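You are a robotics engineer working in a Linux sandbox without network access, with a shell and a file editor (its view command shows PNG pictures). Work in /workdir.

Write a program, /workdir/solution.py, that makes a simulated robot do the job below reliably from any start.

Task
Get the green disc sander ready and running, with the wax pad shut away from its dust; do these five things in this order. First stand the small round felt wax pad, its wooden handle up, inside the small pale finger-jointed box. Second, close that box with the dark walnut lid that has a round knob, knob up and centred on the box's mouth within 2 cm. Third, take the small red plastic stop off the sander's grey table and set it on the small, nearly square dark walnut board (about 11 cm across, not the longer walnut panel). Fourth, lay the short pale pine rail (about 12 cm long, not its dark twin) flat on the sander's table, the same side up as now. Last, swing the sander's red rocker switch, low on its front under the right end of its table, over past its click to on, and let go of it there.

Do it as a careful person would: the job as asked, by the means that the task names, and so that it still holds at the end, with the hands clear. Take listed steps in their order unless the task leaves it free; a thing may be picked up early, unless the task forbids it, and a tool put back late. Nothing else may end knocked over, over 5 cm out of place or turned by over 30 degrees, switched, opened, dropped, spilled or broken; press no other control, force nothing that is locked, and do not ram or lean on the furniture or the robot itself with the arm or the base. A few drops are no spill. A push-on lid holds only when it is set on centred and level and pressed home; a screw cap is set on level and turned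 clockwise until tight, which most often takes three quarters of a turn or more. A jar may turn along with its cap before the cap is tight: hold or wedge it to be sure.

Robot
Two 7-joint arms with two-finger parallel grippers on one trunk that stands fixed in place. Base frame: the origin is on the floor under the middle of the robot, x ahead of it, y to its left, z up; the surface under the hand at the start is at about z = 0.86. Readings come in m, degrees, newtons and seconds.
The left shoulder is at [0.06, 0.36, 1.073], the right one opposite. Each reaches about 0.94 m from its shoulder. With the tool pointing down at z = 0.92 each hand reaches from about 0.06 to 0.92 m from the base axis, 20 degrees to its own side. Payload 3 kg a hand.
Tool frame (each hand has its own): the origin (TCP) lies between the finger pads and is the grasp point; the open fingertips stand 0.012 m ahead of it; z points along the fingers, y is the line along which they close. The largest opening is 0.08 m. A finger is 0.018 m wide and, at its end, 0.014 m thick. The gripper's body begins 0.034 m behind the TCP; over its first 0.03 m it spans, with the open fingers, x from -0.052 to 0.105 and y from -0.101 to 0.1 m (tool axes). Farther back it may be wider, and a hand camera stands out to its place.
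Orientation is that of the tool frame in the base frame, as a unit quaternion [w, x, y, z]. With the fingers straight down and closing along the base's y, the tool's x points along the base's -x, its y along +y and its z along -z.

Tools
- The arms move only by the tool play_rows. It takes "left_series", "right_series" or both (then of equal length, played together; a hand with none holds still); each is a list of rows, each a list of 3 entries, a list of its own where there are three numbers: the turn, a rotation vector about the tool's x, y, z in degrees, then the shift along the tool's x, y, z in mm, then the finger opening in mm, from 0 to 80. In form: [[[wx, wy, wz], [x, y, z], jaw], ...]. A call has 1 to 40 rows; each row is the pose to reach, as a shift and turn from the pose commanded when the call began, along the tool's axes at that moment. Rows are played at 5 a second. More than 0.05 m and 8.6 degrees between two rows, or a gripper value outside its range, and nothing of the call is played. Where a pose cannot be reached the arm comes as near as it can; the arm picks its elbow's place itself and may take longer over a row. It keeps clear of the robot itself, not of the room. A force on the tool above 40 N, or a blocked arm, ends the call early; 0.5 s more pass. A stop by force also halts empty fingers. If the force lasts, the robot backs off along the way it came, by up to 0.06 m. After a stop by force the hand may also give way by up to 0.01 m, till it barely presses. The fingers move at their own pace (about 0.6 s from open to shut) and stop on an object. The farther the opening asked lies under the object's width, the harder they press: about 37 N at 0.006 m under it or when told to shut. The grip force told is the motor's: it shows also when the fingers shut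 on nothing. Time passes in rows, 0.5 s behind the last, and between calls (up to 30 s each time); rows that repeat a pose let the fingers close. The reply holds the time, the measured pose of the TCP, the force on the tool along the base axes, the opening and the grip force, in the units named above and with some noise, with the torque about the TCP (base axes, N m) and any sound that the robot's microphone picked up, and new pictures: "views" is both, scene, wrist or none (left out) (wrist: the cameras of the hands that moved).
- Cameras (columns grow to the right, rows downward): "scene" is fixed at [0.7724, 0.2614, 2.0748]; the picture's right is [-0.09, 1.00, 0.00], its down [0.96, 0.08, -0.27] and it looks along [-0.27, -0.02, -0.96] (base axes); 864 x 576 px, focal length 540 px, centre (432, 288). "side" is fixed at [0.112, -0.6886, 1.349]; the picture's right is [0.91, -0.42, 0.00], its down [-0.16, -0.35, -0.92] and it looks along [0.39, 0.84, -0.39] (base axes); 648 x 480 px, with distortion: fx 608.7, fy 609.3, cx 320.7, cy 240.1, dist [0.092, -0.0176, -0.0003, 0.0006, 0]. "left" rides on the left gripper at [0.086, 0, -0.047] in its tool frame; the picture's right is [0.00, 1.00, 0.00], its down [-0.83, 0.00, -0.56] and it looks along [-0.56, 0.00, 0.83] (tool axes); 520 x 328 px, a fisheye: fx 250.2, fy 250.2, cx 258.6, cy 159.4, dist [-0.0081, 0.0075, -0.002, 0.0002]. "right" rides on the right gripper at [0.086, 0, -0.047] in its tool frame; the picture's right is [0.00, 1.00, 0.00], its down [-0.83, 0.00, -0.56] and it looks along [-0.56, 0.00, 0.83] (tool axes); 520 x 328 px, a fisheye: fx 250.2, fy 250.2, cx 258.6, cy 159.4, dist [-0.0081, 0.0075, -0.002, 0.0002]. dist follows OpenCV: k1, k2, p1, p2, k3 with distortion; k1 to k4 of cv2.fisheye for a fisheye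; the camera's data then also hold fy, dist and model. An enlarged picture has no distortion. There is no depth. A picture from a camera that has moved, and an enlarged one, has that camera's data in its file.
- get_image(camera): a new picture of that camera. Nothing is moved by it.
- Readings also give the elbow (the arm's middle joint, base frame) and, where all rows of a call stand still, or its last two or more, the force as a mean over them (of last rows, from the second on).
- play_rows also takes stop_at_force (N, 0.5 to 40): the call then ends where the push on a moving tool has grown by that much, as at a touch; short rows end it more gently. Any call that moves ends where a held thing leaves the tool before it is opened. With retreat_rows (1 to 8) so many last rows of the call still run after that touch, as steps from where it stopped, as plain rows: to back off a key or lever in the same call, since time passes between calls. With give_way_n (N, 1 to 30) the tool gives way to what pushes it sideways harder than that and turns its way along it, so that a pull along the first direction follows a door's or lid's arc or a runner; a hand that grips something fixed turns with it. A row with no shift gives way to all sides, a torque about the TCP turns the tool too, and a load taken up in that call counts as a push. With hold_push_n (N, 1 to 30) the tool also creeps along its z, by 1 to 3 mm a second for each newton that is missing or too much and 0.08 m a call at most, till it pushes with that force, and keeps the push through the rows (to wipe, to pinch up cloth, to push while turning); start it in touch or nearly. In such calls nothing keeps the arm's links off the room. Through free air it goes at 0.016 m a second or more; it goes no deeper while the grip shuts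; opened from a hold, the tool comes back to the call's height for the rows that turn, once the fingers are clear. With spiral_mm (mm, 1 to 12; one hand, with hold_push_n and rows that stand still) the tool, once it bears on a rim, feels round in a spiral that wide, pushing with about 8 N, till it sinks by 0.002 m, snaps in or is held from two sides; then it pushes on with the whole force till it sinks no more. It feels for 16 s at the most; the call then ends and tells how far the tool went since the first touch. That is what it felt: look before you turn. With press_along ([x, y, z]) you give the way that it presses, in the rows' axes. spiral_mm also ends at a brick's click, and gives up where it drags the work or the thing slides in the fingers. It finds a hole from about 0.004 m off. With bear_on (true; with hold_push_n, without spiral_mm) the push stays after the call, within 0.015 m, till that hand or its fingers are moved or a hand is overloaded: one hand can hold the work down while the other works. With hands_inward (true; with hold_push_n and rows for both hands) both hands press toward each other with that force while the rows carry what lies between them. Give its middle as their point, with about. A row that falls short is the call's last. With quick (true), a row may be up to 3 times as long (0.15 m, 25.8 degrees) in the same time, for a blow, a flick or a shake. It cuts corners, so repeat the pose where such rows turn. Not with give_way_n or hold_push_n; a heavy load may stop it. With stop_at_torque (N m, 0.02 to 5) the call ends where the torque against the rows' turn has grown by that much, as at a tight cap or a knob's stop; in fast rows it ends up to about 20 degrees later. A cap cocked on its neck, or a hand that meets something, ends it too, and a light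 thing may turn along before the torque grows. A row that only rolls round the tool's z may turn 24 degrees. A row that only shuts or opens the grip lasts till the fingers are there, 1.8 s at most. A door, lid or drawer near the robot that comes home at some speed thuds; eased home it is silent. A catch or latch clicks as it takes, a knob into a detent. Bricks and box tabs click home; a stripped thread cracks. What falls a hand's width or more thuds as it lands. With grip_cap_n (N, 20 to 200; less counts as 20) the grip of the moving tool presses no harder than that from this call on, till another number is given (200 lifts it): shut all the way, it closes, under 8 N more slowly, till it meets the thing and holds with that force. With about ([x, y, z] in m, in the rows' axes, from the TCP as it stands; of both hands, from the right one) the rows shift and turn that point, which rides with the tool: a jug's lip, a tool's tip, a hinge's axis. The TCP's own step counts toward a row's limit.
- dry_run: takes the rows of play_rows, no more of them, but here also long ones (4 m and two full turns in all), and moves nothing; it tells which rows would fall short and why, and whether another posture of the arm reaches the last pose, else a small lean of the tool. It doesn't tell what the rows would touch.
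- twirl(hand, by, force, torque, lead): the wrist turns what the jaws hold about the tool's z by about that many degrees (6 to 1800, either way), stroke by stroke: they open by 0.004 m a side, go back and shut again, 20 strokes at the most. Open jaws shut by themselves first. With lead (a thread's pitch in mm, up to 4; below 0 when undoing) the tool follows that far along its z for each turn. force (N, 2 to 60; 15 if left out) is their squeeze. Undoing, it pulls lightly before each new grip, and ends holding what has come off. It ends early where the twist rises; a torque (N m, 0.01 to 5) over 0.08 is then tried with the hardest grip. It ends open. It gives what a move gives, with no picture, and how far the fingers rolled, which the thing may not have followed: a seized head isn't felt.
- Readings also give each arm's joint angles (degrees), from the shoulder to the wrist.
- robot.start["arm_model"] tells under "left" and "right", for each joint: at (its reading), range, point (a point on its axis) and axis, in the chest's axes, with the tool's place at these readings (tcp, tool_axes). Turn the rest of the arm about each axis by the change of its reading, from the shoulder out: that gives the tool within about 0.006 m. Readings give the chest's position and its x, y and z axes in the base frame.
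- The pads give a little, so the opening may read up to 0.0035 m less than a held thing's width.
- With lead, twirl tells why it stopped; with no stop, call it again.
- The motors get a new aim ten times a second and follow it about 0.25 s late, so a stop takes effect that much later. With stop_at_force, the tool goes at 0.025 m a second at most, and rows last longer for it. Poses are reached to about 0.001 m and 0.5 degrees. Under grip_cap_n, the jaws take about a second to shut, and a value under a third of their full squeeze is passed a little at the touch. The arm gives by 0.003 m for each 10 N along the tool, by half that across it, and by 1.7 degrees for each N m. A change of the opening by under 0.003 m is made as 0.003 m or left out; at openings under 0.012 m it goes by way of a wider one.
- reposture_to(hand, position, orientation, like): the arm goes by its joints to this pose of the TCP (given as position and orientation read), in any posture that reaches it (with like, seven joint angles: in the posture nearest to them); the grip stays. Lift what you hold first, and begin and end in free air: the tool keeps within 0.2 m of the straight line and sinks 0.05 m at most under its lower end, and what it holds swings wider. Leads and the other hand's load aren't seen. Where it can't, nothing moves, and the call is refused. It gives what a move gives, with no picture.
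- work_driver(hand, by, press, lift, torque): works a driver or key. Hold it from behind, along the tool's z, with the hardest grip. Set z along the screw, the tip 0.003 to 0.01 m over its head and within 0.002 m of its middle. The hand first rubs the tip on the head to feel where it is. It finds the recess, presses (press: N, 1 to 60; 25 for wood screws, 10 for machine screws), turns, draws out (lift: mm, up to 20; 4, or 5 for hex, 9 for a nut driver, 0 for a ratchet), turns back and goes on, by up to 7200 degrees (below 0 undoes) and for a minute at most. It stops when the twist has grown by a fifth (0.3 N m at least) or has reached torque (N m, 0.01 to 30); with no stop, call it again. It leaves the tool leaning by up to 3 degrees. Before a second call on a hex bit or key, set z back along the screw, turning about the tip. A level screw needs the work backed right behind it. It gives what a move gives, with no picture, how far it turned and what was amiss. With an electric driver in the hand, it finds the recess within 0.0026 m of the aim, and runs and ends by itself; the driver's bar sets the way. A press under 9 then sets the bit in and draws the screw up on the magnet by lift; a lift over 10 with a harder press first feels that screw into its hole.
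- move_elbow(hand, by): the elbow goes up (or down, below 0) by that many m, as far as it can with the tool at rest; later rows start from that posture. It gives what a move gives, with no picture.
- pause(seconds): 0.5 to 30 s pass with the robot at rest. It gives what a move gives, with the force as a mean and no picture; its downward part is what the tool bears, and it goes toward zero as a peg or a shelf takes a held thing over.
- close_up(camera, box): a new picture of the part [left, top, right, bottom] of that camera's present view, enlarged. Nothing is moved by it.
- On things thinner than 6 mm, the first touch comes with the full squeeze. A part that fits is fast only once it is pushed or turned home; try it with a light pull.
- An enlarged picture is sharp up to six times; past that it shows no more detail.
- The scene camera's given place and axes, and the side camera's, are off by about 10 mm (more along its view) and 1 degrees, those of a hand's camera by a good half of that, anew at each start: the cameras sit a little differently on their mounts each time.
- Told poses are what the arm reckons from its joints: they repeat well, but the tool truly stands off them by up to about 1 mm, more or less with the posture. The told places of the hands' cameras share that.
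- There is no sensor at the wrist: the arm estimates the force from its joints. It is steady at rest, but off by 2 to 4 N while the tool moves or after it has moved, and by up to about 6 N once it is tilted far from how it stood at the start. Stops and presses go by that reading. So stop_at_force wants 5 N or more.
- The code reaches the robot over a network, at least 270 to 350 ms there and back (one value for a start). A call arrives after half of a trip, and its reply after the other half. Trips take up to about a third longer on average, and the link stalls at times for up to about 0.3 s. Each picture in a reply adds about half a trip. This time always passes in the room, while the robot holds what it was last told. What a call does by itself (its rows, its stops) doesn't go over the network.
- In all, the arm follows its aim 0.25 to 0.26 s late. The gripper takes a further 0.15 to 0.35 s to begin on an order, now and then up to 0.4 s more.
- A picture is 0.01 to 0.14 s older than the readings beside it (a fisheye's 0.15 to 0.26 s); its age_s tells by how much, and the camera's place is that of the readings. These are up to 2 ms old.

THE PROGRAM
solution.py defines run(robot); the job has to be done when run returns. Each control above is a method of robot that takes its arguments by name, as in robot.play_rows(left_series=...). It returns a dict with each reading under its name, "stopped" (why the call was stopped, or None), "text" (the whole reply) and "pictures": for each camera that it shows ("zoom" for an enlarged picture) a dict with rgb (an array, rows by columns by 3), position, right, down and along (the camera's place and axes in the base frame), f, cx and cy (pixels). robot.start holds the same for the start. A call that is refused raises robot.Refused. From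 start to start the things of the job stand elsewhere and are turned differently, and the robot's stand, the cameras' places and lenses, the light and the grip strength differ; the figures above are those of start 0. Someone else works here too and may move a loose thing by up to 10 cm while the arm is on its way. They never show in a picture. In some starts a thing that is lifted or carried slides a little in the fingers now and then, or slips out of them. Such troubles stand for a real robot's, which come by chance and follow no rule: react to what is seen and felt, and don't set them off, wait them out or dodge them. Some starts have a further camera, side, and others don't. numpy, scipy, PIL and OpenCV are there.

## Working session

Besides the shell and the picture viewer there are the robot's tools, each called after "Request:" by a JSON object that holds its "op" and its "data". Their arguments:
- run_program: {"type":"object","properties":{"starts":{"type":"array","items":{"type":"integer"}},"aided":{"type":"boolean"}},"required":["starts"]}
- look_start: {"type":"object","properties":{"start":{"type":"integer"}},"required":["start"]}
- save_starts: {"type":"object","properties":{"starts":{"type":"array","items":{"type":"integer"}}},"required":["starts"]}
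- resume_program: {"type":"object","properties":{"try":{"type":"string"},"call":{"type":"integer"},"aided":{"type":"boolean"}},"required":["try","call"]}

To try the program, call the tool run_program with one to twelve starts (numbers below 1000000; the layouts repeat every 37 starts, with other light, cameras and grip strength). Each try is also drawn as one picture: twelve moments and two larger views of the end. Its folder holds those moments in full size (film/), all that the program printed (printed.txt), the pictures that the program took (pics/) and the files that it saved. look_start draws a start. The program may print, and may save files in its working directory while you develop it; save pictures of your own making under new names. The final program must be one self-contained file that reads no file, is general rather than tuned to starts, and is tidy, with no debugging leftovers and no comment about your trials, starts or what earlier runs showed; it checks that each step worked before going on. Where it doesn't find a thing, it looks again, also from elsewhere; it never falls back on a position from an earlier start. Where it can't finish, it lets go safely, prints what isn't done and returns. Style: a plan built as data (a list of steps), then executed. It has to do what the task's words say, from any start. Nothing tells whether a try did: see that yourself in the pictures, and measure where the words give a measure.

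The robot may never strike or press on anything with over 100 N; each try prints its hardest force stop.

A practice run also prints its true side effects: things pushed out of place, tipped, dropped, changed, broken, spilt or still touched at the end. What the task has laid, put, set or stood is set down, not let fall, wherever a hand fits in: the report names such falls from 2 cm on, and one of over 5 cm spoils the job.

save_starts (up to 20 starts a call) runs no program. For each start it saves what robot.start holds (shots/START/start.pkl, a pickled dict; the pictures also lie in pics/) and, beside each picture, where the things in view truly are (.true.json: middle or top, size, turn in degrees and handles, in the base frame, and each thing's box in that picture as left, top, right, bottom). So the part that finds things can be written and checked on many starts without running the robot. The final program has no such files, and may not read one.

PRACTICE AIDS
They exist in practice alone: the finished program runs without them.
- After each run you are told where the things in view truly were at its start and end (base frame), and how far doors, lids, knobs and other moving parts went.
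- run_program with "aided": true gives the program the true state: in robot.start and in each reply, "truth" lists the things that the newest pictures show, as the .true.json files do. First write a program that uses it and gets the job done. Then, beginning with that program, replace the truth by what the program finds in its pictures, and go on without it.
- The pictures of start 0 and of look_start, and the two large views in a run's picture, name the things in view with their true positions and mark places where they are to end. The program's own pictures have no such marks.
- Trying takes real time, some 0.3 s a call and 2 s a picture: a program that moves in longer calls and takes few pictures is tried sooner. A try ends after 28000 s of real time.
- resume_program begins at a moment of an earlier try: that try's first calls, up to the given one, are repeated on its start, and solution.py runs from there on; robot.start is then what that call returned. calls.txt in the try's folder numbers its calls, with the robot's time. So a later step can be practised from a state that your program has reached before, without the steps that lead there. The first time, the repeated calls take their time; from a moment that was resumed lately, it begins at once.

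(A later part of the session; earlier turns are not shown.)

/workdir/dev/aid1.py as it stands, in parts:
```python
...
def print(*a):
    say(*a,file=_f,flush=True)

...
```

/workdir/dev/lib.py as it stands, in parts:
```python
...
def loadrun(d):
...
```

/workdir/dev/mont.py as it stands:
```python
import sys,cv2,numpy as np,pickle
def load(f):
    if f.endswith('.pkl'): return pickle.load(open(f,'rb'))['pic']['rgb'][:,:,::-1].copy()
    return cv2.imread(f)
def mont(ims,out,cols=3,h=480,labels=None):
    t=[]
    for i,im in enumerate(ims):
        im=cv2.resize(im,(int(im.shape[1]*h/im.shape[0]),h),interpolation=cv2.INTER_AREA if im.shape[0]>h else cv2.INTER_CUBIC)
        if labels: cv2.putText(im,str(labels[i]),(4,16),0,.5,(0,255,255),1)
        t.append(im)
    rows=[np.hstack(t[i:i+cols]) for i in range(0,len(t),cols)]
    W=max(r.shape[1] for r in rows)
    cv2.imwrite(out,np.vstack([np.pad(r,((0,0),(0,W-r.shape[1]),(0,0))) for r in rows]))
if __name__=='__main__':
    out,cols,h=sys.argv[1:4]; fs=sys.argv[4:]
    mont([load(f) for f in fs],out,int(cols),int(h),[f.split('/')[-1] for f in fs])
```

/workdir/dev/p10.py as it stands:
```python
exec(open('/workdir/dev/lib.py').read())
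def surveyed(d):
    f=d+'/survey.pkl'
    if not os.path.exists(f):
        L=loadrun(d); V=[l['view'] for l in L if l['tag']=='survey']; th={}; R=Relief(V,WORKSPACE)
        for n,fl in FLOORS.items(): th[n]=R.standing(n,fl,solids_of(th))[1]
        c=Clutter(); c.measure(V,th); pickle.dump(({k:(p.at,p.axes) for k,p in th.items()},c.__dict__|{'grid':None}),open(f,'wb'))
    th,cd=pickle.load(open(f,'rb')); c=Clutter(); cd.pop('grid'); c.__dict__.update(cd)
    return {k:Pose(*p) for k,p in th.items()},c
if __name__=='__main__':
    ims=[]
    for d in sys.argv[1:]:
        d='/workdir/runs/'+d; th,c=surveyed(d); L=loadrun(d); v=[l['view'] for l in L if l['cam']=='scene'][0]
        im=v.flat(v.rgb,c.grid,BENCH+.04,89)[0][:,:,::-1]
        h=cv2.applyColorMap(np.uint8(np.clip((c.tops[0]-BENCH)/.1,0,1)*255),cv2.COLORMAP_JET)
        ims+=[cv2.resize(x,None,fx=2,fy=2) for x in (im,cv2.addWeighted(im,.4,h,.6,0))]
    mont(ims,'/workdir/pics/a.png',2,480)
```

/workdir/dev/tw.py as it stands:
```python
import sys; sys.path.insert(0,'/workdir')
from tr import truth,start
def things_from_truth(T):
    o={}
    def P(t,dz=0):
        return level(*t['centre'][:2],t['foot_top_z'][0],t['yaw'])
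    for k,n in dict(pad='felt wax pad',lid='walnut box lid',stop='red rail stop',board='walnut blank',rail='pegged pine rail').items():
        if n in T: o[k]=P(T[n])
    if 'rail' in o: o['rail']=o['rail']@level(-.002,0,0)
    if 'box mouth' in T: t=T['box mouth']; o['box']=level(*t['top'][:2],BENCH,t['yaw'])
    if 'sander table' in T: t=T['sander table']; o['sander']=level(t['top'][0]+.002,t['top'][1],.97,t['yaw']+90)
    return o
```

```bash
cd /workdir; cat src/g_scene.py src/h_job.py
```

```text
# ---------------------------------------------------------------- keeping track of the bench

# Where each hand's camera goes for an overview: x, y, z, and the tool's yaw and lean.
TOUR = {
    "right": [(0.56, -0.42, 1.28, 0, 8), (0.5, -0.22, 1.28, -60, 12), (0.38, -0.2, 1.16, 0, 20),
              (0.55, -0.05, 1.28, 25, 12), (0.45, -0.1, 1.28, 90, 20), (0.6, -0.12, 1.28, 160, 20)],
    "left": [(0.58, 0.62, 1.28, 0, 8), (0.66, 0.42, 1.28, 25, -3), (0.5, 0.3, 1.28, 60, 12),
             (0.38, 0.3, 1.16, 0, 20), (0.62, 0.2, 1.28, -25, 5), (0.48, 0.42, 1.28, -90, 20),
             (0.66, 0.45, 1.28, -160, 20)],
}

# The least merits for a thing to count as found, as still there, and as there past a held thing.
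FOUND, CONFIRMED, GLIMPSED = 0.45, 0.38, 0.22


class Scene:
    """What the robot knows of the bench, and its ways to find out more."""

    def __init__(self, robot):
        readings = dict(robot.start)
        self.robot = robot
        self.arms = {side: Arm(robot, readings, side) for side in SIDES}
        self.mounts = {camera: np.zeros(6) for camera in ("scene", *SIDES)}
        self.things, self.clutter = {}, Clutter()
        self.doubted, self.fallen, self.cleared = set(), set(), set()
        self.tours = 0

    def room(self, name=None):
        return Room(self.things, self.clutter, name)

    def travel(self, arm, goal):
        """Moves a hand, and the thing that it holds if any, through free air."""
        arm.withdraw()
        grip = arm.grip
        way = self.room(grip and grip.thing).route(arm.side, arm.pose, goal, grip.width if grip else arm.jaw, grip)
        if way is None:
            raise Setback(f"the {arm.side} arm has no free way")
        try:
            arm.go(way[1:])
        except Setback:
            if grip is None or arm.holding:
                arm.retrace(way)
            raise

    def park(self, arm):
        if np.linalg.norm(arm.pose.at - arm.rest.at) > 0.02:
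            self.travel(arm, arm.rest)
            arm.ease_posture()

    def take(self, side):
        """Returns an arm to work with, after getting the other out of its way."""
        for arm in self.arms.values():
            if arm.side != side:
                self.park(arm)
        self.arms[side].withdraw()
        self.arms[side].jaw = OPEN
        return self.arms[side]

    def view(self, camera):
        picture = self.robot.get_image(camera=camera)["pictures"][camera]
        if camera not in self.arms:
            return View(camera, picture, self.mounts[camera])
        arm = self.arms[camera]
        hand = arm.pose.place(np.vstack([finger_skin(round(arm.width, 3)), PALM_FACE]))
        return View(camera, picture, self.mounts[camera], hand)

    def views_from(self, side, poses):
        arm, views = self.take(side), []
        for pose in poses:
            with contextlib.suppress(Setback):
                self.travel(arm, pose)
                views.append(self.view(side))
        return views

    def tour(self):
        """Views of the whole bench; each tour takes them from other places."""
        offset = np.array([-0.04, 0.05 * (-1) ** self.tours, 0.03]) * min(self.tours, 1)
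        self.tours += 1
        views = []
        for side, stops in TOUR.items():
            views += self.views_from(side, [sighting(eye + offset, yaw, lean) for *eye, yaw, lean in stops])
        self.take("right")
        return views + [self.view("scene")]

    def survey(self):
        """Calibrates the cameras, finds the things of the job and maps the rest."""
        views = self.tour()
        self.mounts |= calibrate(views, WORKSPACE)
        relief = Relief(views, WORKSPACE)
        for name, floor in FLOORS.items():
            merit, pose = relief.standing(name, floor, solids_of(self.things))
            if pose is not None:
                self.things[name] = pose
            if merit < FOUND:
                self.doubted.add(name)
        self.clutter.measure(views, self.things)

    def searches(self, name):
        """Yields reliefs to look for a thing in: around where it was, then of the whole bench."""
        if name in self.things:
            x, y, z = self.things[name].at
            target = np.array([x, y, BENCH if name in self.fallen else min(z, BENCH + 0.07)])
            poses = {side: viewpoints(self.room(), side, target) for side in SIDES}
            side = max(SIDES, key=lambda side: len(poses[side]) - 3 * np.linalg.norm(self.arms[side].pose.at - target))
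            if len(views := self.views_from(side, poses[side])) > 1:
                yield Relief(views, Grid(target - 0.18, target + 0.18, 0.002))
        yield Relief(self.tour(), WORKSPACE)

    def locate(self, name):
        old, others = self.things.get(name), solids_of(self.things, [name])
        for relief in self.searches(name):
            merit = 0.0
            if name not in self.fallen and (old is None or old.tilt < 5):
                merit, pose = relief.standing(name, FLOORS[name] if old is None else foot(name, old), others)
            if merit < FOUND + 0.1 and name in FALLEN_UPS:
                merit, pose = relief.fallen(name, others)
            if merit > FOUND:
                if old is not None and np.linalg.norm(pose.at - old.at) < 0.005:
                    self.cleared.add(name)
                self.things[name] = pose
                self.doubted.discard(name)
                self.fallen.discard(name)
                return
        raise Setback(f"the {name} is nowhere to be seen")

    def settle_doubts(self, names):
        for name in names:
            if name in self.doubted:
                self.locate(name)

    def confirm(self, view, name, least=CONFIRMED):
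        """Insists that a view shows a thing where it is believed to be, unless a closer look has
        just cleared the same doubt."""
        if name in self.cleared:
            self.cleared.discard(name)
            return
        merit, offset = shows(view, name, self.things[name], solids_of(self.things, [name]))
        if merit < least or offset > 0.006:
            self.doubted.add(name)
            raise Setback(f"the {name} may not be where it was")

# ---------------------------------------------------------------- the job

ATTEMPTS = 7


@dataclass(frozen=True)
class Place:
    """A step that sets a thing down in or on a base."""
    what: str
    thing: str
    base: str
    holds: Callable
    goals: Callable
    done: Callable
    any_side_up: bool = False

    def perform(self, scene):
        set_down, failed = False, []
        for _ in range(ATTEMPTS):
            try:
                scene.settle_doubts(["sander", self.base, self.thing])
                if set_down and self.done(scene.things):
                    return True
                set_down = False
                move, final = self.plan(scene, failed)
                arm = scene.take(move.side)
                self.pick(scene, arm, move, failed)
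                self.deliver(scene, arm, move, final, failed)
                set_down = final
                self.inspect(scene, arm, move)
            except Setback as setback:
                print(f"{self.what}: {setback}")
        return not scene.doubted & {self.thing, self.base} and self.done(scene.things)

    def plan(self, scene, failed):
        """The best move, and whether it ends at the goal. Where none does, the thing goes to a bare
        spot first, to be stood up there or gripped anew."""
        room, pose = scene.room(self.thing), scene.things[self.thing]
        options = [replace(grip, cost=grip.cost + 2 * sum(map(grip.resembles, failed)) ** 2)
                   for grip in grips(self.thing, pose, self.holds(pose))]
        goals = self.goals(scene.things)
        bare = on_bare_bench(room, pose)
        as_it_lies = lying(self.thing, pose.axes[2])
        for places, lies, final in ((goals, [(Pose(np.zeros(3)), 0)], True),
                                    (bare, nearly_upright(self.thing, pose), False),
                                    (goals if self.any_side_up else bare, [(as_it_lies, 0)], self.any_side_up)):
            ends = [(place @ lie, cost + more) for place, cost in places for lie, more in lies]
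            for move in itertools.islice(transfers(room, pose, options, ends), 12):
                if room.route(move.side, move.lift[-1], move.lower[-1], move.grip.width, move.grip):
                    return move, final
        scene.doubted.add(self.thing)
        raise Setback(f"there is no way to grip the {self.thing}")

    def pick(self, scene, arm, move, failed):
        scene.travel(arm, move.lift[-1])
        scene.confirm(scene.view(arm.side), self.thing)
        try:
            arm.grasp(move.grip, move.lift)
        except Setback:
            failed.append(move.grip)
            scene.doubted.add(self.thing)
            arm.let_go()
            raise

    def deliver(self, scene, arm, move, final, failed):
        """Carries the held thing to its goal and sets it down; failing that, takes it back."""
        scene.doubted.add(self.thing)
        scene.cleared.discard(self.thing)
        try:
            if final:
                self.put(scene, arm, move)
            else:
                scene.travel(arm, move.lower[-1])
                arm.set_down(move.lower)
        except Setback:
            failed.append(move.grip)
            if arm.way_up and arm.way_up is not move.lift:
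                scene.doubted.add(self.base)
            self.take_back(scene, arm, move)
            raise
        x, y, _ = arm.pose.at - arm.way_up[0].at
        scene.things[self.thing] = settled(self.thing, move.goal).shifted([x, y, 0])
        arm.let_go()

    def put(self, scene, arm, move):
        scene.travel(arm, move.lower[-1])
        if self.base != "sander":
            scene.things[self.thing] = arm.pose @ move.grip.tool.inverse()
            scene.confirm(scene.view(arm.side), self.base, GLIMPSED)
        arm.set_down(move.lower)

    def take_back(self, scene, arm, move):
        """Empties the hand after a setback, and notes where to look for the thing."""
        try:
            if not arm.holding:
                raise Setback("the hand is empty")
            scene.travel(arm, move.lift[-1])
            arm.set_down(move.lift)
            scene.things[self.thing] = move.lift[0] @ move.grip.tool.inverse()
        except Setback:
            arm.way_up = arm.way_up or [arm.pose, arm.pose.shifted(0.03 * UP)]
            if arm.holding:
                arm.follow([arm.pose.shifted(-0.3 * UP)], 0.004, 8)
            x, y, _ = arm.pose.at
            scene.things[self.thing] = level(x, y, BENCH)
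            scene.fallen.add(self.thing)
        arm.let_go()

    def inspect(self, scene, arm, move):
        if move.goal.tilt > 5:
            scene.fallen.add(self.thing)
            return
        arm.jaw = OPEN
        arm.go([arm.pose.shifted(0.02 * UP)])
        scene.confirm(scene.view(arm.side), self.thing)
        scene.doubted.discard(self.thing)


class Cover(Place):
    """A step that sets a lid on a box, into whose mouth its underside fits closely."""

    def put(self, scene, arm, move):
        for _ in range(2):
            way_up = self.line_up(scene, arm, move)
            arm.set_down(way_up)
            if arm.rub_in(way_up[0]):
                break
        if not arm.holding:
            raise Setback(f"the {self.thing} slipped out of the fingers")

    def line_up(self, scene, arm, move):
        """Halts beside the goal, where the camera sees the box past the lid, and returns the way up
        from the pose that fits the one to the other, however the lid has slid in the fingers."""
        def sharpened(name, guesses, freedom, least):
            others = solids_of(scene.things, [name])
            pose, support = max((fit(name, guess, [view], others, freedom, (0.0035, 0.0015, 0.001))
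                                 for guess in guesses), key=lambda found: found[1])
            return pose if support > least else guesses[0]

        over = move.lower[-1]
        scene.travel(arm, over.shifted(-0.025 * over.axes[:, 0] * (1, 1, 0)))
        view, held = scene.view(arm.side), arm.pose @ move.grip.tool.inverse()
        lid = sharpened(self.thing, [held.shifted(-slid * UP) for slid in np.arange(0, 0.013, 0.002)], HOVER, 0.62)
        scene.things[self.thing] = lid
        scene.confirm(view, self.base, GLIMPSED)
        scene.things[self.base] = sharpened(self.base, [scene.things[self.base]], SLIDE, 0.42)
        goal = min((goal for goal, _ in self.goals(scene.things)), key=lambda goal: abs(wrap(goal.yaw - lid.yaw)))
        hand = goal @ lid.inverse() @ arm.pose
        return [Pose(station.at + (hand.at - move.lower[0].at) * (1, 1, 0), hand.axes) for station in move.lower]


@dataclass(frozen=True)
class SwitchOn:
    """A step that pushes the sander's rocker over."""
    what: str

    def perform(self, scene):
        for attempt in range(3):
            try:
                scene.settle_doubts(["sander"])
                options = list(itertools.islice(presses(scene.room(), scene.things["sander"]), 2))
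                if not options:
                    raise Setback("the switch is out of reach")
                self.press(scene, *options[attempt % len(options)])
                return True
            except Setback as setback:
                print(f"{self.what}: {setback}")
                scene.doubted.add("sander")
        return False

    def press(self, scene, side, opening, stations):
        away, near, touching = stations
        arm, sander = scene.take(side), scene.things["sander"]
        scene.travel(arm, away)
        arm.set_jaw(opening)
        red_before, clicked = rocker_red(scene.view(side), sander), False
        try:
            arm.go([near], 0.01, 12)
            for depth in np.arange(0.001, 0.012, 0.002):
                stopped = arm.follow([touching.shifted(depth * sander.axes[:, 0])], 0.002, 12)
                clicked = arm.heard("click")
                if clicked or stopped:
                    break
            arm.follow([near], 0.004)
        finally:
            arm.follow([away], 0.01)
        if not clicked and rocker_red(scene.view(side), sander) < red_before + 0.05:
            raise Setback("the rocker has not gone over")


PLAN = [
    Place("stand the wax pad in the box", "pad", "box", pad_holds, in_box, pad_in_box),
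    Cover("close the box with its lid", "lid", "box", lid_holds, on_box, lid_on_box),
    Place("set the stop on the walnut board", "stop", "board", stop_holds, on_board, stop_on_board, any_side_up=True),
    Place("lay the pine rail on the sander's table", "rail", "sander", rail_holds, on_table, rail_on_table),
    SwitchOn("switch the sander on"),
]


def run(robot):
    scene, steps = Scene(robot), list(PLAN)
    try:
        scene.survey()
        while steps and steps[0].perform(scene):
            print(f"Done: {steps.pop(0).what}")
    except (Setback, robot.Refused) as trouble:
        print(f"Giving up: {trouble}")
    for step in steps:
        print(f"Not done: {step.what}")
    for arm in scene.arms.values():
        with contextlib.suppress(Setback):
            scene.park(arm)
```

Request:
{"op": "run_program", "data": {"starts": [11,14,21,29]}}

```text
start 11: the program ran to its end; ended at 279 s after 104 calls; force stops 0; side effects: none; picture: runs/024_start11/film.png
truly, at the start (base frame, m): felt wax pad middle [0.712, 0.066, 0.885], turned -119.0 degrees; finger-jointed box top [0.75, -0.14, 0.865], turned -90.0 degrees; walnut box lid middle [0.415, -0.034, 0.877], turned -90.0 degrees; box mouth top [0.75, -0.14, 0.916], turned -90.0 degrees; red rail stop middle [0.825, 0.091, 0.985], turned 110.0 degrees; walnut blank middle [0.835, 0.286, 0.868], turned 86.0 degrees; pegged pine rail middle [0.594, 0.271, 0.871], turned -161.0 degrees; sander table top [0.796, 0.09, 0.97], turned -90.0 degrees; sander switch middle [0.843, -0.031, 0.908], turned to -11.0 degrees (shut -11.0, open 11.0); carver power button middle [0.605, -0.278, 0.911], slid to -0.0 (shut 0.0, open 0.002); pegged walnut rail middle [0.652, 0.165,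 0.871], turned 7.0 degrees; head down button middle [0.582, -0.322, 0.911], slid to -0.0 (shut 0.0, open 0.002); head up button middle [0.625, -0.322, 0.911], slid to -0.0 (shut 0.0, open 0.002); carriage back button middle [0.582, -0.363, 0.911], slid to -0.0 (shut 0.0, open 0.002); sanding disc middle [0.854, 0.09, 0.985], turned to 0.0 degrees (shut 0.0, open 360.0); oil dish middle [0.61, 0.38, 0.875], turned -82.0 degrees
truly, at the end (base frame, m): felt wax pad middle [0.749, -0.139, 0.89], turned -119.0 degrees; walnut box lid middle [0.75, -0.141, 0.933], turned -90.0 degrees; box mouth top [0.75, -0.14, 0.916], turned -90.0 degrees; red rail stop middle [0.823, 0.288, 0.891], turned -4.0 degrees; walnut blank middle [0.835, 0.286, 0.868], turned 86.0 degrees; pegged pine rail middle [0.794, 0.129, 0.981], turned 111.0 degrees; sander table top [0.796, 0.09, 0.97], turned -90.0 degrees; sander switch middle [0.843, -0.031, 0.908], turned to 10.9 degrees (shut -11.0, open 11.0); gantry return button middle [0.582, -0.404, 0.911], slid to -0.0 (shut 0.0, open 0.002)
truly, parts that move: sander switch turns from -11 (shut) to 11 (open) degrees: -11 at the start, -11 to 10.9 on the way, 10.9 at the end; carver power button slides from 0 (shut) to 2 (open) mm: -0 at the start, -0 to -0 on the way, -0 at the end; head down button slides from 0 (shut) to 2 (open) mm: -0 at the start, -0 to -0 on the way, -0 at the end; head up button slides from 0 (shut) to 2 (open) mm: -0 at the start, -0 to -0 on the way, -0 at the end; carriage back button slides from 0 (shut) to 2 (open) mm: -0 at the start, -0 to -0 on the way, -0 at the end; sanding disc turns from 0 (shut) to 360 (open) degrees: 0 at the start, 0 to 19551.9 on the way, 19551.9 at the end; carriage forward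 button slides from 0 (shut) to 2 (open) mm: -0 at the start, -0 to -0 on the way, -0 at the end; gantry return button slides from 0 (shut) to 2 (open) mm: -0 at the start, -0 to -0 on the way, -0 at the end
Done: stand the wax pad in the box
Done: close the box with its lid
Done: set the stop on the walnut board
Done: lay the pine rail on the sander's table
Done: switch the sander on

start 14: the program ran to its end; ended at 356 s after 134 calls; force stops 0; side effects: none; picture: runs/024_start14/film.png
truly, at the start (base frame, m): felt wax pad middle [0.727, 0.014, 0.885], turned 39.0 degrees; finger-jointed box top [0.75, -0.14, 0.865], turned -90.0 degrees; walnut box lid middle [0.4, -0.195, 0.877], turned -90.0 degrees; box mouth top [0.75, -0.14, 0.916], turned -90.0 degrees; red rail stop middle [0.81, 0.12, 0.985], turned -145.0 degrees; walnut blank middle [0.861, 0.312, 0.868], turned -105.0 degrees; pegged pine rail middle [0.678, 0.296, 0.871], turned -180.0 degrees; sander table top [0.796, 0.09, 0.97], turned -90.0 degrees; sander switch middle [0.843, -0.031, 0.908], turned to -11.0 degrees (shut -11.0, open 11.0); carver power button middle [0.605, -0.278, 0.911], slid to -0.0 (shut 0.0, open 0.002); head up button middle [0.625, -0.322, 0.911], slid to -0.0 (shut 0.0, open 0.002); head down button middle [0.582, -0.322, 0.911], slid to -0.0 (shut 0.0, open 0.002); carriage forward button middle [0.625, -0.363, 0.911], slid to -0.0 (shut 0.0, open 0.002); carriage back button middle [0.582, -0.363, 0.911], slid to -0.0 (shut 0.0, open 0.002); gantry away button middle [0.625, -0.404, 0.911], slid to -0.0 (shut 0.0, open 0.002); gantry return button middle [0.582, -0.404, 0.911], slid to -0.0 (shut 0.0, open 0.002)
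truly, at the end (base frame, m): felt wax pad middle [0.751, -0.144, 0.89], turned 23.0 degrees; walnut box lid middle [0.75, -0.144, 0.933], turned -91.0 degrees; box mouth top [0.751, -0.145, 0.916], turned -91.0 degrees; red rail stop middle [0.867, 0.311, 0.891], turned 158.0 degrees; walnut blank middle [0.861, 0.312, 0.868], turned -105.0 degrees; pegged pine rail middle [0.793, 0.128, 0.981], turned 111.0 degrees; sander table top [0.796, 0.09, 0.97], turned -90.0 degrees; sander switch middle [0.843, -0.031, 0.908], turned to 10.9 degrees (shut -11.0, open 11.0); gantry return button middle [0.582, -0.404, 0.911], slid to -0.0 (shut 0.0, open 0.002)
truly, parts that move: sander switch turns from -11 (shut) to 11 (open) degrees: -11 at the start, -11 to 10.9 on the way, 10.9 at the end; carver power button slides from 0 (shut) to 2 (open) mm: -0 at the start, -0 to -0 on the way, -0 at the end; head up button slides from 0 (shut) to 2 (open) mm: -0 at the start, -0 to -0 on the way, -0 at the end; head down button slides from 0 (shut) to 2 (open) mm: -0 at the start, -0 to -0 on the way, -0 at the end; carriage forward button slides from 0 (shut) to 2 (open) mm: -0 at the start, -0 to -0 on the way, -0 at the end; carriage back button slides from 0 (shut) to 2 (open) mm: -0 at the start, -0 to -0 on the way, -0 at the end; gantry away button slides from 0 (shut) to 2 (open) mm: -0 at the start, -0 to -0 on the way, -0 at the end; gantry return button slides from 0 (shut) to 2 (open) mm: -0 at the start, -0 to -0 on the way, -0 at the end
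stand the wax pad in the box: the pad may not be where it was
Done: stand the wax pad in the box
Done: close the box with its lid
Done: set the stop on the walnut board
Done: lay the pine rail on the sander's table
Done: switch the sander on

start 21: the program ran to its end; ended at 321 s after 127 calls; force stops 0; side effects: none; picture: runs/024_start21/film.png
truly, at the start (base frame, m): felt wax pad middle [0.436, 0.007, 0.885], turned -179.0 degrees; finger-jointed box top [0.8, -0.09, 0.865], turned -90.0 degrees; walnut box lid middle [0.359, -0.256, 0.877], turned -90.0 degrees; box mouth top [0.8, -0.09, 0.916], turned -90.0 degrees; red rail stop middle [0.878, 0.105, 0.985], turned -60.0 degrees; walnut blank middle [0.961, 0.385, 0.868], turned 18.0 degrees; pegged pine rail middle [0.82, 0.316, 0.871], turned -10.0 degrees; sander table top [0.846, 0.14, 0.97], turned -90.0 degrees; sander switch middle [0.893, 0.019, 0.908], turned to -11.0 degrees (shut -11.0, open 11.0); carver power button middle [0.655, -0.228, 0.911], slid to -0.0 (shut 0.0, open 0.002); head down button middle [0.632, -0.272, 0.911], slid to -0.0 (shut 0.0, open 0.002); head up button middle [0.675, -0.272, 0.911], slid to -0.0 (shut 0.0, open 0.002); carriage back button middle [0.632, -0.313, 0.911], slid to -0.0 (shut 0.0, open 0.002); carriage forward button middle [0.675, -0.313, 0.911], slid to -0.0 (shut 0.0, open 0.002); gantry return button middle [0.632, -0.354, 0.911], slid to -0.0 (shut 0.0, open 0.002); gantry away button middle [0.675, -0.354, 0.911], slid to -0.0 (shut 0.0, open 0.002)
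truly, at the end (base frame, m): felt wax pad middle [0.799, -0.09, 0.89], turned 179.0 degrees; walnut box lid middle [0.8, -0.089, 0.933], turned 90.0 degrees; box mouth top [0.8, -0.09, 0.916], turned -90.0 degrees; red rail stop middle [0.94, 0.384, 0.891], turned -85.0 degrees; walnut blank middle [0.961, 0.385, 0.868], turned 18.0 degrees; pegged pine rail middle [0.845, 0.169, 0.981], turned -68.0 degrees; sander table top [0.846, 0.14, 0.97], turned -90.0 degrees; sander switch middle [0.893, 0.019, 0.908], turned to 10.9 degrees (shut -11.0, open 11.0)
truly, parts that move: sander switch turns from -11 (shut) to 11 (open) degrees: -11 at the start, -11 to 10.9 on the way, 10.9 at the end; carver power button slides from 0 (shut) to 2 (open) mm: -0 at the start, -0 to -0 on the way, -0 at the end; head down button slides from 0 (shut) to 2 (open) mm: -0 at the start, -0 to -0 on the way, -0 at the end; head up button slides from 0 (shut) to 2 (open) mm: -0 at the start, -0 to -0 on the way, -0 at the end; carriage back button slides from 0 (shut) to 2 (open) mm: -0 at the start, -0 to -0 on the way, -0 at the end; carriage forward button slides from 0 (shut) to 2 (open) mm: -0 at the start, -0 to -0 on the way, -0 at the end; gantry return button slides from 0 (shut) to 2 (open) mm: -0 at the start, -0 to -0 on the way, -0 at the end; gantry away button slides from 0 (shut) to 2 (open) mm: -0 at the start, -0 to -0 on the way, -0 at the end
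stand the wax pad in the box: the pad may not be where it was
Done: stand the wax pad in the box
Done: close the box with its lid
set the stop on the walnut board: the stop may not be where it was
Done: set the stop on the walnut board
Done: lay the pine rail on the sander's table
Done: switch the sander on

start 29: the program ran to its end; ended at 279 s after 112 calls; force stops 0; side effects: none; picture: runs/024_start29/film.png
truly, at the start (base frame, m): felt wax pad middle [0.684, 0.205, 0.885], turned -83.0 degrees; finger-jointed box top [0.7, 0.06, 0.865], turned -90.0 degrees; walnut box lid middle [0.304, 0.001, 0.877], turned -90.0 degrees; box mouth top [0.7, 0.06, 0.916], turned -90.0 degrees; red rail stop middle [0.747, 0.377, 0.985], turned 5.0 degrees; walnut blank middle [0.821, 0.528, 0.868], turned 77.0 degrees; pegged pine rail middle [0.472, 0.439, 0.871], turned 4.0 degrees; sander table top [0.746, 0.29, 0.97], turned -90.0 degrees; sander switch middle [0.793, 0.169, 0.908], turned to -11.0 degrees (shut -11.0, open 11.0); carver power button middle [0.555, -0.078, 0.911], slid to -0.0 (shut 0.0, open 0.002); head up button middle [0.575, -0.122, 0.911], slid to -0.0 (shut 0.0, open 0.002); head down button middle [0.532, -0.122, 0.911], slid to -0.0 (shut 0.0, open 0.002); carriage forward button middle [0.575, -0.163, 0.911], slid to -0.0 (shut 0.0, open 0.002); carriage back button middle [0.532, -0.163, 0.911], slid to -0.0 (shut 0.0, open 0.002); gantry away button middle [0.575, -0.204, 0.911], slid to -0.0 (shut 0.0, open 0.002); gantry return button middle [0.532, -0.204, 0.911], slid to -0.0 (shut 0.0, open 0.002)
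truly, at the end (base frame, m): felt wax pad middle [0.699, 0.059, 0.89], turned -71.0 degrees; walnut box lid middle [0.7, 0.059, 0.933], turned -90.0 degrees; box mouth top [0.7, 0.06, 0.916], turned -90.0 degrees; red rail stop middle [0.823, 0.527, 0.891], turned 2.0 degrees; walnut blank middle [0.821, 0.528, 0.868], turned 77.0 degrees; pegged pine rail middle [0.745, 0.251, 0.981], turned -111.0 degrees; sander table top [0.746, 0.29, 0.97], turned -90.0 degrees; sander switch middle [0.793, 0.169, 0.908], turned to 10.9 degrees (shut -11.0, open 11.0); oil dish middle [0.56, 0.58, 0.875], turned -82.0 degrees; sanding block middle [0.575, 0.685, 0.875], turned -19.0 degrees
truly, parts that move: sander switch turns from -11 (shut) to 11 (open) degrees: -11 at the start, -11 to 10.9 on the way, 10.9 at the end; carver power button slides from 0 (shut) to 2 (open) mm: -0 at the start, -0 to -0 on the way, -0 at the end; head up button slides from 0 (shut) to 2 (open) mm: -0 at the start, -0 to -0 on the way, -0 at the end; head down button slides from 0 (shut) to 2 (open) mm: -0 at the start, -0 to -0 on the way, -0 at the end; carriage forward button slides from 0 (shut) to 2 (open) mm: -0 at the start, -0 to -0 on the way, -0 at the end; carriage back button slides from 0 (shut) to 2 (open) mm: -0 at the start, -0 to -0 on the way, -0 at the end; gantry away button slides from 0 (shut) to 2 (open) mm: -0 at the start, -0 to -0 on the way, -0 at the end; gantry return button slides from 0 (shut) to 2 (open) mm: -0 at the start, -0 to -0 on the way, -0 at the end
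stand the wax pad in the box: the pad may not be where it was
Done: stand the wax pad in the box
Done: close the box with its lid
Done: set the stop on the walnut board
Done: lay the pine rail on the sander's table
Done: switch the sander on
```

```bash
cd /workdir; cat dev/wrap.py dev/hook.py dev/ed.py dev/sum.py; cat dev/t12.py; nproc
```

```text
# ======== dev wrapper: logs truth, never feeds it to the program
import pickle,sys,time,traceback
_f=open('detail.txt','w'); LOG=[]
def log(*a): print(*a,file=_f,flush=True)
NAMES=dict(pad='felt wax pad',lid='walnut box lid',stop='red rail stop',board='walnut blank',rail='pegged pine rail',box='box mouth',sander='sander table')
TR={}
def tmid(k):
    t=TR.get(NAMES[k])
    if t is None: return None
    if k=='box': return np.array([*t['top'][:2],BENCH+.03]),t['yaw'],0
    if k=='sander': return np.array([t['top'][0]+.002,t['top'][1],.97]),t['yaw']+90,0
    c=np.array(t['centre'])
    if k=='rail': c=c+turn('z',t['yaw'])@[-.002,0,0]
    return c,t['yaw'],t.get('tilt',0)
def err(k,p):
    t=tmid(k)
    if t is None or p is None: return None
    return f"{np.round((p.place(MIDDLES[k])-t[0])*1000,1).tolist()} y{wrap(p.yaw-t[1],SYMMETRY[k]):.1f} tilt{p.tilt:.0f}/{t[2]}"
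class Proxy:
    def __init__(s,r): s.r=r; s.Refused=r.Refused; s.start={k:v for k,v in r.start.items() if k!='truth'}; s.t=0; s.tag=''; s.note(r.start); s.state={}
    def note(s,rep):
        seen=set()
        for t in rep.get('truth') or []:
            if t['name'] in seen: continue
            seen.add(t['name']); o=TR.get(t['name'])
            if o and 'centre' in t and 'centre' in o and t['name']!=NAMES.get(getattr(s,'held',None)) and np.linalg.norm(np.subtract(t['centre'],o['centre']))>.004: log('   TRUTH moved',t['name'],np.round(np.subtract(t['centre'],o['centre'])*1000),t.get('tilt'),'t',s.t)
            TR[t['name']]=t
    def __getattr__(s,n):
        if n=='held': return None
        def f(**a):
            rep=(HOOK and HOOK(s,n,a)) or getattr(s.r,n)(**a); s.t=rep.get('t',s.t); s.note(rep)
            s.state.update({k:v for k,v in rep.items() if k not in('pictures','text')})
            if rep.get('stopped'):
                side='left' if 'left_series' in a else 'right'; log('   stop:',rep['stopped'][:75],a.get('stop_at_force'),rep.get(side+'_position'),rep.get(side+'_contact_force'),rep.get(side+'_width'))
            for l in rep['text'].splitlines():
                if l.startswith('heard'): log('   ',l)
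            for l in rep['text'].splitlines():
                if 'out of reach' in l: log('   SHORT',l[:170])
            if n=='get_image': c=a['camera']; LOG.append(dict(tag=s.tag,cam=c,pic=rep['pictures'][c],jaw=s.state.get(c+'_width',0),state=dict(s.state)))
            return {k:v for k,v in rep.items() if k!='truth'}
        return f
HOOK=None
def after(cls,name,fn,tag=None):
    o=getattr(cls,name) if cls else globals()[name]
    def w(*a,**k):
        t=time.time()
        if tag: P.tag=tag(*a) 
        try: r=o(*a,**k)
        except Setback as e: log('  ',name,'raised',e,'t',P.t); raise
        fn(r,time.time()-t,*a); return r
    setattr(cls,name,w) if cls else globals().__setitem__(name,w)
_run=run
def run(robot):
    global P; P=Proxy(robot); SC=[]
    def sv(r,dt,sc): SC.append(sc); log('survey',round(dt),'t',P.t,sc.doubted); pickle.dump(sc.mounts,open('mount.pkl','wb'))
    after(Scene,'survey',sv,lambda s:'survey')
    after(Relief,'standing',lambda r,dt,s,n,*a:log('  standing',n,round(r[0],2),err(n,r[1]),len(s.views)))
    after(Relief,'fallen',lambda r,dt,s,n,*a:log('  fallen',n,round(r[0],2),err(n,r[1]),len(s.views),round(dt)))
    after(Scene,'locate',lambda r,dt,s,n:log('  located',n,'t',P.t),lambda s,n:'locate_'+n)
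    after(None,'shows',lambda r,dt,v,n,p,o:log('  shows',P.tag,n,round(r[0],2),round(r[1]*1000,1),err(n,p)))
    def pl(r,dt,st,*a): m=r[0]; log('plan',st.thing,m.side,round(m.cost,1),angles(m.side,m.lift[0]).round(),angles(m.side,m.lower[0]).round(),'w',round(m.grip.width*1000),'final',r[1],'tilt',round(m.goal.tilt),round(dt,1),'t',P.t)
    after(Place,'plan',pl)
    def pk(r,dt,st,sc,arm,m,*a): P.held=st.thing; P.cur=(st,arm,m); log('  picked',arm.width,'t',P.t)
    after(Place,'pick',pk,lambda st,*a:'hover_'+st.thing)
    after(Place,'deliver',lambda *a:None,lambda st,*a:'over_'+st.thing)
    osd=Arm.set_down
    def sd(arm,way):
        if P.held=='rail': P.get_image(camera=arm.side)
        log('  inhand',err(P.held,arm.pose@arm.grip.tool.inverse()),arm.width)
        try: osd(arm,way)
        finally: log('  down',np.round((arm.pose.at-way[0].at)*1000,1),'t',P.t)
    Arm.set_down=sd
    osj=Arm.set_jaw
    def sj(arm,o):
        if o==SHUT and arm.grip: t=P.tag; P.tag='grasp_'+arm.grip.thing; P.get_image(camera=arm.side); P.tag=t
        osj(arm,o)
    Arm.set_jaw=sj
    after(Arm,'rub_in',lambda r,dt,arm,end:log('  rubbed',r,round((arm.pose.at-end.at)[2]*1000,1)))
    after(Cover,'line_up',lambda r,dt,st,sc,arm,m:log('  lineup lid',err('lid',sc.things['lid']),'box',err('box',sc.things['box']),'shift',np.round((r[0].at-m.lower[0].at)*1000,1)))
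    after(Place,'inspect',lambda *a:setattr(P,'held',None),lambda st,*a:'after_'+st.thing)
    after(None,'rocker_red',lambda r,*a:log('  red',round(float(r),3),TR.get('sander switch',{}).get('now')))
    after(SwitchOn,'press',lambda r,dt,st,sc,side,op,S:log('pressed',side,op,angles(side,S[2]).round(),round(float(rocker_red(sc.view(side),sc.things['sander'])),3)),lambda *a:'switch')
    try: _run(P); log('end t',P.t)
    except Exception: log(traceback.format_exc()); raise
    finally: pickle.dump(LOG,open('log.pkl','wb'))
RNG=np.random.default_rng(); DROPPED=set()
TILT=dict(pad=.6,lid=0,stop=.5,rail=0); WHICH=('pad','lid','stop','rail')
def HOOK(s,n,a):
    if n!='play_rows' or not getattr(s,'held',None): return
    st,arm,m=s.cur; key=arm.side+'_series'
    if st.thing in DROPPED or st.thing not in WHICH or key not in a or arm.way_up or not arm.grip or len(a[key])<5: return
    DROPPED.add(st.thing); rows=a[key]; k=int(RNG.integers(2,len(rows)+1)); wide=arm.grip.width*1000+16; z=[0,0,0]
    pl=lambda r:s.r.play_rows(**{key:r})
    if RNG.random()<TILT[st.thing]:
        pl(rows[:k]); deg=min(75,60-angles(arm.side,m.lift[0])[1]); 
        pl([[[0,deg*i/10,0],z,0] for i in range(1,11)]); pl([[z,z,wide]]*3); rep=pl([[[0,-deg*i/10,0],z,0] for i in range(1,11)]); how='tilted'
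    else:
        pl([[r[0],r[1],wide if i>=k-4 else 0] for i,r in enumerate(rows[:k])]); rep=pl([[z,z,0]]*3); how='plain'
    log('  HOOK drop',st.thing,how,rep[arm.side+'_position']); return rep
cur=None; s=None
def edit(f):
    global s,cur
    if cur: open(cur,'w').write(s)
    cur=f and '/workdir/'+f; s=open(cur).read() if f else None
def sub(a,b):
    global s
    assert s.count(a)==1,(s.count(a),a); s=s.replace(a,b)
def cut(a,b,new):
    global s
    i=s.index(a); j=s.index(b,i); s=s[:i]+new+s[j:]
import sys,glob,re
for d in sorted(glob.glob(f'/workdir/runs/{sys.argv[1]}_*'),key=lambda d:int(d.split('start')[1])):
    if len(sys.argv)>2 and d.split('start')[1] not in sys.argv[2:]: continue
    o=[]; L=open(d+'/detail.txt').read().split('\n'); st=[]; sh=[]
    for l in L:
        w=l.split()
        if not w: continue
        nums=lambda: [float(x) for x in re.findall(r'-?\d+\.?\d*',l[l.index('['):l.index(']')])] if '[' in l else [0]
        if w[0]=='standing' and w[-1] in('14','13') and len(st)<7: st.append((float(w[2]),max(map(abs,nums())),w[1]))
        elif w[0]=='shows':
            if float(w[3])<(.27 if 'over' in w[1] else .4) or float(w[4])>4: o.append(l)
        elif w[0]=='plan' and w[1]!='raised':
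            if float(w[3])>8 or 'False' in l: o.append(l)
        elif w[0]=='inhand':
            if max(map(abs,nums()))>3.5: o.append(l)
        elif w[0]=='down':
            if max(map(abs,nums()))>2: o.append(l)
        elif w[0]=='stop:':
            if 'changed by' not in l or ' 12 [' in l: o.append(l)
        elif w[0] in('survey','picked','red','heard:','located','end','spiral','lineup') or 'wood chip' in l: pass
        elif w[0]=='rubbed':
            if w[1]!='True': o.append(l)
        elif w[0]=='pressed':
            if float(w[-1])<.06 or w[2]!='0.0': o.append(l)
        else: o.append(l)
    print('==',d.split('/')[-1],'min merit',min(st)[::2],'max err',max(s[1] for s in st),L[-2][:20]); 
    for l in o: print('   ',l.strip()[:170])
__name__='x'; exec(open('/workdir/dev/p10.py').read())
def tipped(x,y,yaw,z=BENCH): return level(x,y,z,yaw)@lying('pad',FALLEN_UPS['pad'][0])
th,c=surveyed('/workdir/runs/023_start1'); 
for yaw in range(0,360,45):
    th['pad']=pose=tipped(.45,.15,yaw); room=Room(th,c,'pad'); bare=on_bare_bench(room,pose)
    ends=[(p@l,a+b) for p,a in bare for l,b in nearly_upright('pad',pose)]; t=time.time(); o=[]
    for m in itertools.islice(transfers(room,pose,list(grips('pad',pose,pad_holds(pose))),ends),12):
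        r=room.route(m.side,m.lift[-1],m.lower[-1],m.grip.width,m.grip); o.append((m.side,round(float(m.cost),1),angles(m.side,m.lift[0]).round().tolist(),angles(m.side,m.lower[0]).round().tolist(),bool(r)))
        if r: break
    print(yaw,pose.axes[:,2].round(1),len(o),o[-1:],round(time.time()-t,1))
2
```

```bash
cd /workdir; cat dev/lib.py dev/p10.py dev/t5.py; ls runs | tail -30
```

```text
import sys,pickle,glob,time; sys.path.insert(0,'/workdir/dev')
from mont import mont
for _f in sorted(glob.glob('/workdir/src/[a-y]_*.py')): exec(compile(open(_f).read(),_f,'exec'))
CAM_AX=np.array([[0,1,0],[-.8267,0,-.5626],[-.5626,0,.8267]]).T
def mkview(c,p,opening=.08,mount=np.zeros(6)):
    hid=np.zeros((0,3))
    if c in('left','right'):
        A=np.array([p['right'],p['down'],p['along']]).T; R=A@CAM_AX.T
        hid=Pose(np.array(p['position'])-R@[.086,0,-.047],R).place(np.r_[finger_skin(round(opening,3)),PALM_FACE])
    return View(c,p,mount,hid)

import os
exec(open('/workdir/dev/tw.py').read())
def tdict(L):
    T={}
    for t in L: T.setdefault(t['name'],t)
    return T
def loadrun(d):
    L=pickle.load(open(d+'/log.pkl','rb'))
    if not os.path.exists(d+'/mount.pkl'):
        V=[mkview(l['cam'],l['pic'],l['jaw']) for l in L if l['tag']=='survey']
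        t=time.time(); m=calibrate(V,WORKSPACE); n=0; print(d,n,round(time.time()-t,1),{c:(np.round(v[:3]*1000,1).tolist(),np.round(np.degrees(v[3:]),2).tolist()) for c,v in m.items() if c!='scene'})
        pickle.dump(m,open(d+'/mount.pkl','wb'))
    m=pickle.load(open(d+'/mount.pkl','rb'))
    for l in L:
        l['view']=mkview(l['cam'],l['pic'],l['jaw'],m[l['cam']]); l['T']=tdict(l['state']['truth']); l['things']=things_from_truth(l['T'])
    return L
RUNS=sorted(d for d in glob.glob('/workdir/runs/0*') if d.split('/')[-1][:3] in('009','010'))
exec(open('/workdir/dev/lib.py').read())
def surveyed(d):
    f=d+'/survey.pkl'
    if not os.path.exists(f):
        L=loadrun(d); V=[l['view'] for l in L if l['tag']=='survey']; th={}; R=Relief(V,WORKSPACE)
        for n,fl in FLOORS.items(): th[n]=R.standing(n,fl,solids_of(th))[1]
        c=Clutter(); c.measure(V,th); pickle.dump(({k:(p.at,p.axes) for k,p in th.items()},c.__dict__|{'grid':None}),open(f,'wb'))
    th,cd=pickle.load(open(f,'rb')); c=Clutter(); cd.pop('grid'); c.__dict__.update(cd)
    return {k:Pose(*p) for k,p in th.items()},c
if __name__=='__main__':
    ims=[]
    for d in sys.argv[1:]:
        d='/workdir/runs/'+d; th,c=surveyed(d); L=loadrun(d); v=[l['view'] for l in L if l['cam']=='scene'][0]
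        im=v.flat(v.rgb,c.grid,BENCH+.04,89)[0][:,:,::-1]
        h=cv2.applyColorMap(np.uint8(np.clip((c.tops[0]-BENCH)/.1,0,1)*255),cv2.COLORMAP_JET)
        ims+=[cv2.resize(x,None,fx=2,fy=2) for x in (im,cv2.addWeighted(im,.4,h,.6,0))]
    mont(ims,'/workdir/pics/a.png',2,480)
exec(open('/workdir/dev/lib.py').read()); exec(open('/workdir/dev/tw.py').read())
for s in map(int,sys.argv[1:]):
    th=things_from_truth(truth(s)); o=f'{s:2d}'
    for name,gr,goal in (('pad',pad_holds,in_box),('lid',lid_holds,on_box),('stop',stop_holds,on_board),('rail',rail_holds,on_table)):
        t=time.time(); room=Room(th,Clutter(),name); G=goal(th)
        p=next(transfers(room,th[name],list(grips(name,th[name],gr(th[name]))),G),None)
        if p is None: o+=f' | {name} NONE {time.time()-t:.1f}s'; th[name]=G[0][0]; continue
        a=angles(p.side,p.lift[0]);b=angles(p.side,p.lower[0])
        r=room.route(p.side,p.lift[-1],p.lower[-1],p.grip.width,p.grip)
        if name=='stop' or r is None or p.cost>4: o+=f' | {name} {p.side[0]} c{p.cost:.1f} y{a[0]:.0f}>{b[0]:.0f} l{a[1]:.0f} w{len(p.lift)}{len(p.lower)} r{r and len(r)} {time.time()-t:.1f}s'
        if name=='stop': q=th['sander'].inverse()@th['stop']; o+=f' at{np.round(q.at[:2]*1000)} {q.yaw:.0f} w{p.grip.width*1000:.0f}'
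        th[name]=p.goal
    print(o,flush=True)
012_start26
012_start27
012_start28
013_start30
013_start31
014_start30
014_start31
015_start30
016_start31
017_start30
018_start30
019_start30
020_start30
021_start31
022_start27
022_start32
022_start33
022_start34
022_start35
022_start36
023_start1
023_start16
023_start21
023_start28
023_start35
023_start8
024_start11
024_start14
024_start21
024_start29
```

```bash
cd /workdir; python3 dev/sum.py 023 8 | cut -c1-150 | tail -42
```

```text
== 023_start8 min merit (0.61, 'pad') max err 1.7 end t 643.3
    HOOK drop pad tilted [0.4852, 0.0398, 0.9788]
    deliver raised the left arm lost the pad t 118.2
    fallen pad 0.62 [0.8, 0.7, 1.0] y-0.5 tilt0/0 6 2
    HOOK drop lid plain [0.7492, 0.1208, 0.9883]
    line_up raised the left arm lost the lid t 188.3
    deliver raised the left arm lost the lid t 191.9
    fallen lid 0.62 [1.5, 0.2, 0.6] y-0.6 tilt10/10 6 2
    HOOK drop stop tilted [0.7972, 0.4659, 1.0526]
    deliver raised the left arm lost the stop t 287.0
    fallen stop 0.56 [-0.6, 0.0, -1.9] y0.3 tilt164/158 6 6
    plan stop left 13.0 [-43. -20.  -2.] [-20. -20.  -2.] w 32 final True tilt 164 5.3 t 311.1
    TRUTH moved pegged walnut rail [ 6. -5.  0.] 0 t 330.5
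    stop: stopped in row 11 (left hand): the force on the tool changed by as much as  12 [0.7189, 0.4708, 0.8902] [-0.9, -0.3, 2.6] 0.043
    pick raised the left arm stopped in row 11 (left hand): the force on the tool changed by as much as was asked t 333.8
    fallen stop 0.64 [0.2, -0.2, -3.4] y-0.5 tilt166/158 6 7
    plan stop left 15.5 [-44. -20.  -1.] [-24. -20.  -1.] w 32 final True tilt 166 7.8 t 356.4
    stop: stopped in row 12 (left hand): the force on the tool changed by as much as  12 [0.7277, 0.463, 0.875] [0.5, 0.7, 0.8] 0.043
    pick raised the left arm stopped in row 12 (left hand): the force on the tool changed by as much as was asked t 382.1
    fallen stop 0.63 [0.1, 0.2, -4.0] y0.5 tilt164/158 6 6
    plan stop left 21.9 [-43. -20.  -2.] [-14. -20.  -2.] w 32 final True tilt 164 13.9 t 404.6
    stop: stopped in row 12 (left hand): the force on the tool changed by as much as  12 [0.7271, 0.4634, 0.8755] [0.2, 0.8, 0.7] 0.043
    pick raised the left arm stopped in row 12 (left hand): the force on the tool changed by as much as was asked t 430.0
    fallen stop 0.63 [-0.0, 0.0, -3.8] y-0.6 tilt165/158 6 4
    plan stop left 26.3 [-64. -20.  -2.] [-24. -20.  -2.] w 42 final True tilt 165 5.6 t 452.8
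    inhand [-4.0, 2.6, -2.4] y20.1 tilt165/164 0.0319
    down [-0.1  0.4 -2.6] t 487.4
    fallen stop 0.68 [1.0, 0.0, -1.2] y-1.8 tilt160/158 6 4
    HOOK drop rail plain [0.5541, 0.3674, 0.98]
    deliver raised the left arm lost the rail t 550.7
    fallen rail 0.74 [0.6, 0.5, -0.2] y-0.4 tilt0/0 6 3
```

```bash
cd /workdir; grep -l "plan rail" runs/023*/detail.txt | while read f; do echo $f $(grep -c "plan rail" $f); done; python3 dev/sum.py 023 | grep -n "rail" | cut -c1-170 | tail -30
```

```text
runs/023_start35/detail.txt 7
runs/023_start8/detail.txt 2
38:    TRUTH moved pegged walnut rail [ 6. -5.  0.] 0 t 330.5
54:    HOOK drop rail plain [0.5541, 0.3674, 0.98]
55:    deliver raised the left arm lost the rail t 550.7
56:    fallen rail 0.74 [0.6, 0.5, -0.2] y-0.4 tilt0/0 6 3
82:    TRUTH moved red rail stop [-9.  1.  0.] 1 t 283.6
138:    HOOK drop rail plain [0.6157, 0.0859, 1.0012]
139:    deliver raised the right arm lost the rail t 578.0
140:    fallen rail 0.66 [-0.7, -0.5, 0.5] y-0.3 tilt0/0 6 4
141:    plan rail right 11.1 [ 32. -10.   0.] [ 69. -10.   0.] w 45 final True tilt 0 7.9 t 602.3
144:    standing rail 0.64 [-0.8, -0.2, 0.5] y-0.5 tilt0/0 6
145:    plan rail left 15.3 [-148.   30.    0.] [90. 30.  0.] w 45 final True tilt 0 6.4 t 659.7
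148:    standing rail 0.7 [-0.6, -0.9, 0.5] y-0.4 tilt0/0 6
149:    plan rail right 16.6 [ 32. -20.   0.] [ 69. -20.   0.] w 45 final True tilt 0 7.0 t 715.8
152:    standing rail 0.69 [-0.8, -0.3, 0.5] y-0.1 tilt0/0 6
153:    plan rail right 17.1 [ 32. -10.   0.] [ 69. -10.   0.] w 45 final True tilt 0 8.8 t 778.3
156:    standing rail 0.68 [-0.6, -0.5, 0.5] y-0.4 tilt0/0 6
157:    plan rail left 17.3 [-148.   30.    0.] [90. 30.  0.] w 45 final True tilt 0 5.6 t 838.5
160:    standing rail 0.69 [-0.7, -0.9, 0.5] y-0.4 tilt0/0 6
161:    plan rail right 18.6 [ 32. -20.   0.] [ 69. -20.   0.] w 45 final True tilt 0 5.4 t 900.2
```

```bash
cd /workdir; cat > dev/p11.py <<'E'
exec(open('/workdir/dev/lib.py').read())
L=loadrun('/workdir/runs/023_start35'); V=[l for l in L if l['tag']=='locate_rail']
mont([V[i]['view'].rgb[:,:,::-1] for i in (3,4)],'/workdir/pics/a.png',2,520)
print({k:(v.get('centre'),v.get('yaw')) for k,v in V[3]['T'].items() if 'rail' in k})
E
python3 dev/p11.py; cat dev/mont.py
```

```text
{'red rail stop': ([0.877, 0.241, 0.891], 72.0), 'pegged pine rail': ([0.589, 0.181, 0.871], 32.0), 'pegged walnut rail': ([0.602, 0.114, 0.871], 9.0)}
import sys,cv2,numpy as np,pickle
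def load(f):
    if f.endswith('.pkl'): return pickle.load(open(f,'rb'))['pic']['rgb'][:,:,::-1].copy()
    return cv2.imread(f)
def mont(ims,out,cols=3,h=480,labels=None):
    t=[]
    for i,im in enumerate(ims):
        im=cv2.resize(im,(int(im.shape[1]*h/im.shape[0]),h),interpolation=cv2.INTER_AREA if im.shape[0]>h else cv2.INTER_CUBIC)
        if labels: cv2.putText(im,str(labels[i]),(4,16),0,.5,(0,255,255),1)
        t.append(im)
    rows=[np.hstack(t[i:i+cols]) for i in range(0,len(t),cols)]
    W=max(r.shape[1] for r in rows)
    cv2.imwrite(out,np.vstack([np.pad(r,((0,0),(0,W-r.shape[1]),(0,0))) for r in rows]))
if __name__=='__main__':
    out,cols,h=sys.argv[1:4]; fs=sys.argv[4:]
    mont([load(f) for f in fs],out,int(cols),int(h),[f.split('/')[-1] for f in fs])
```

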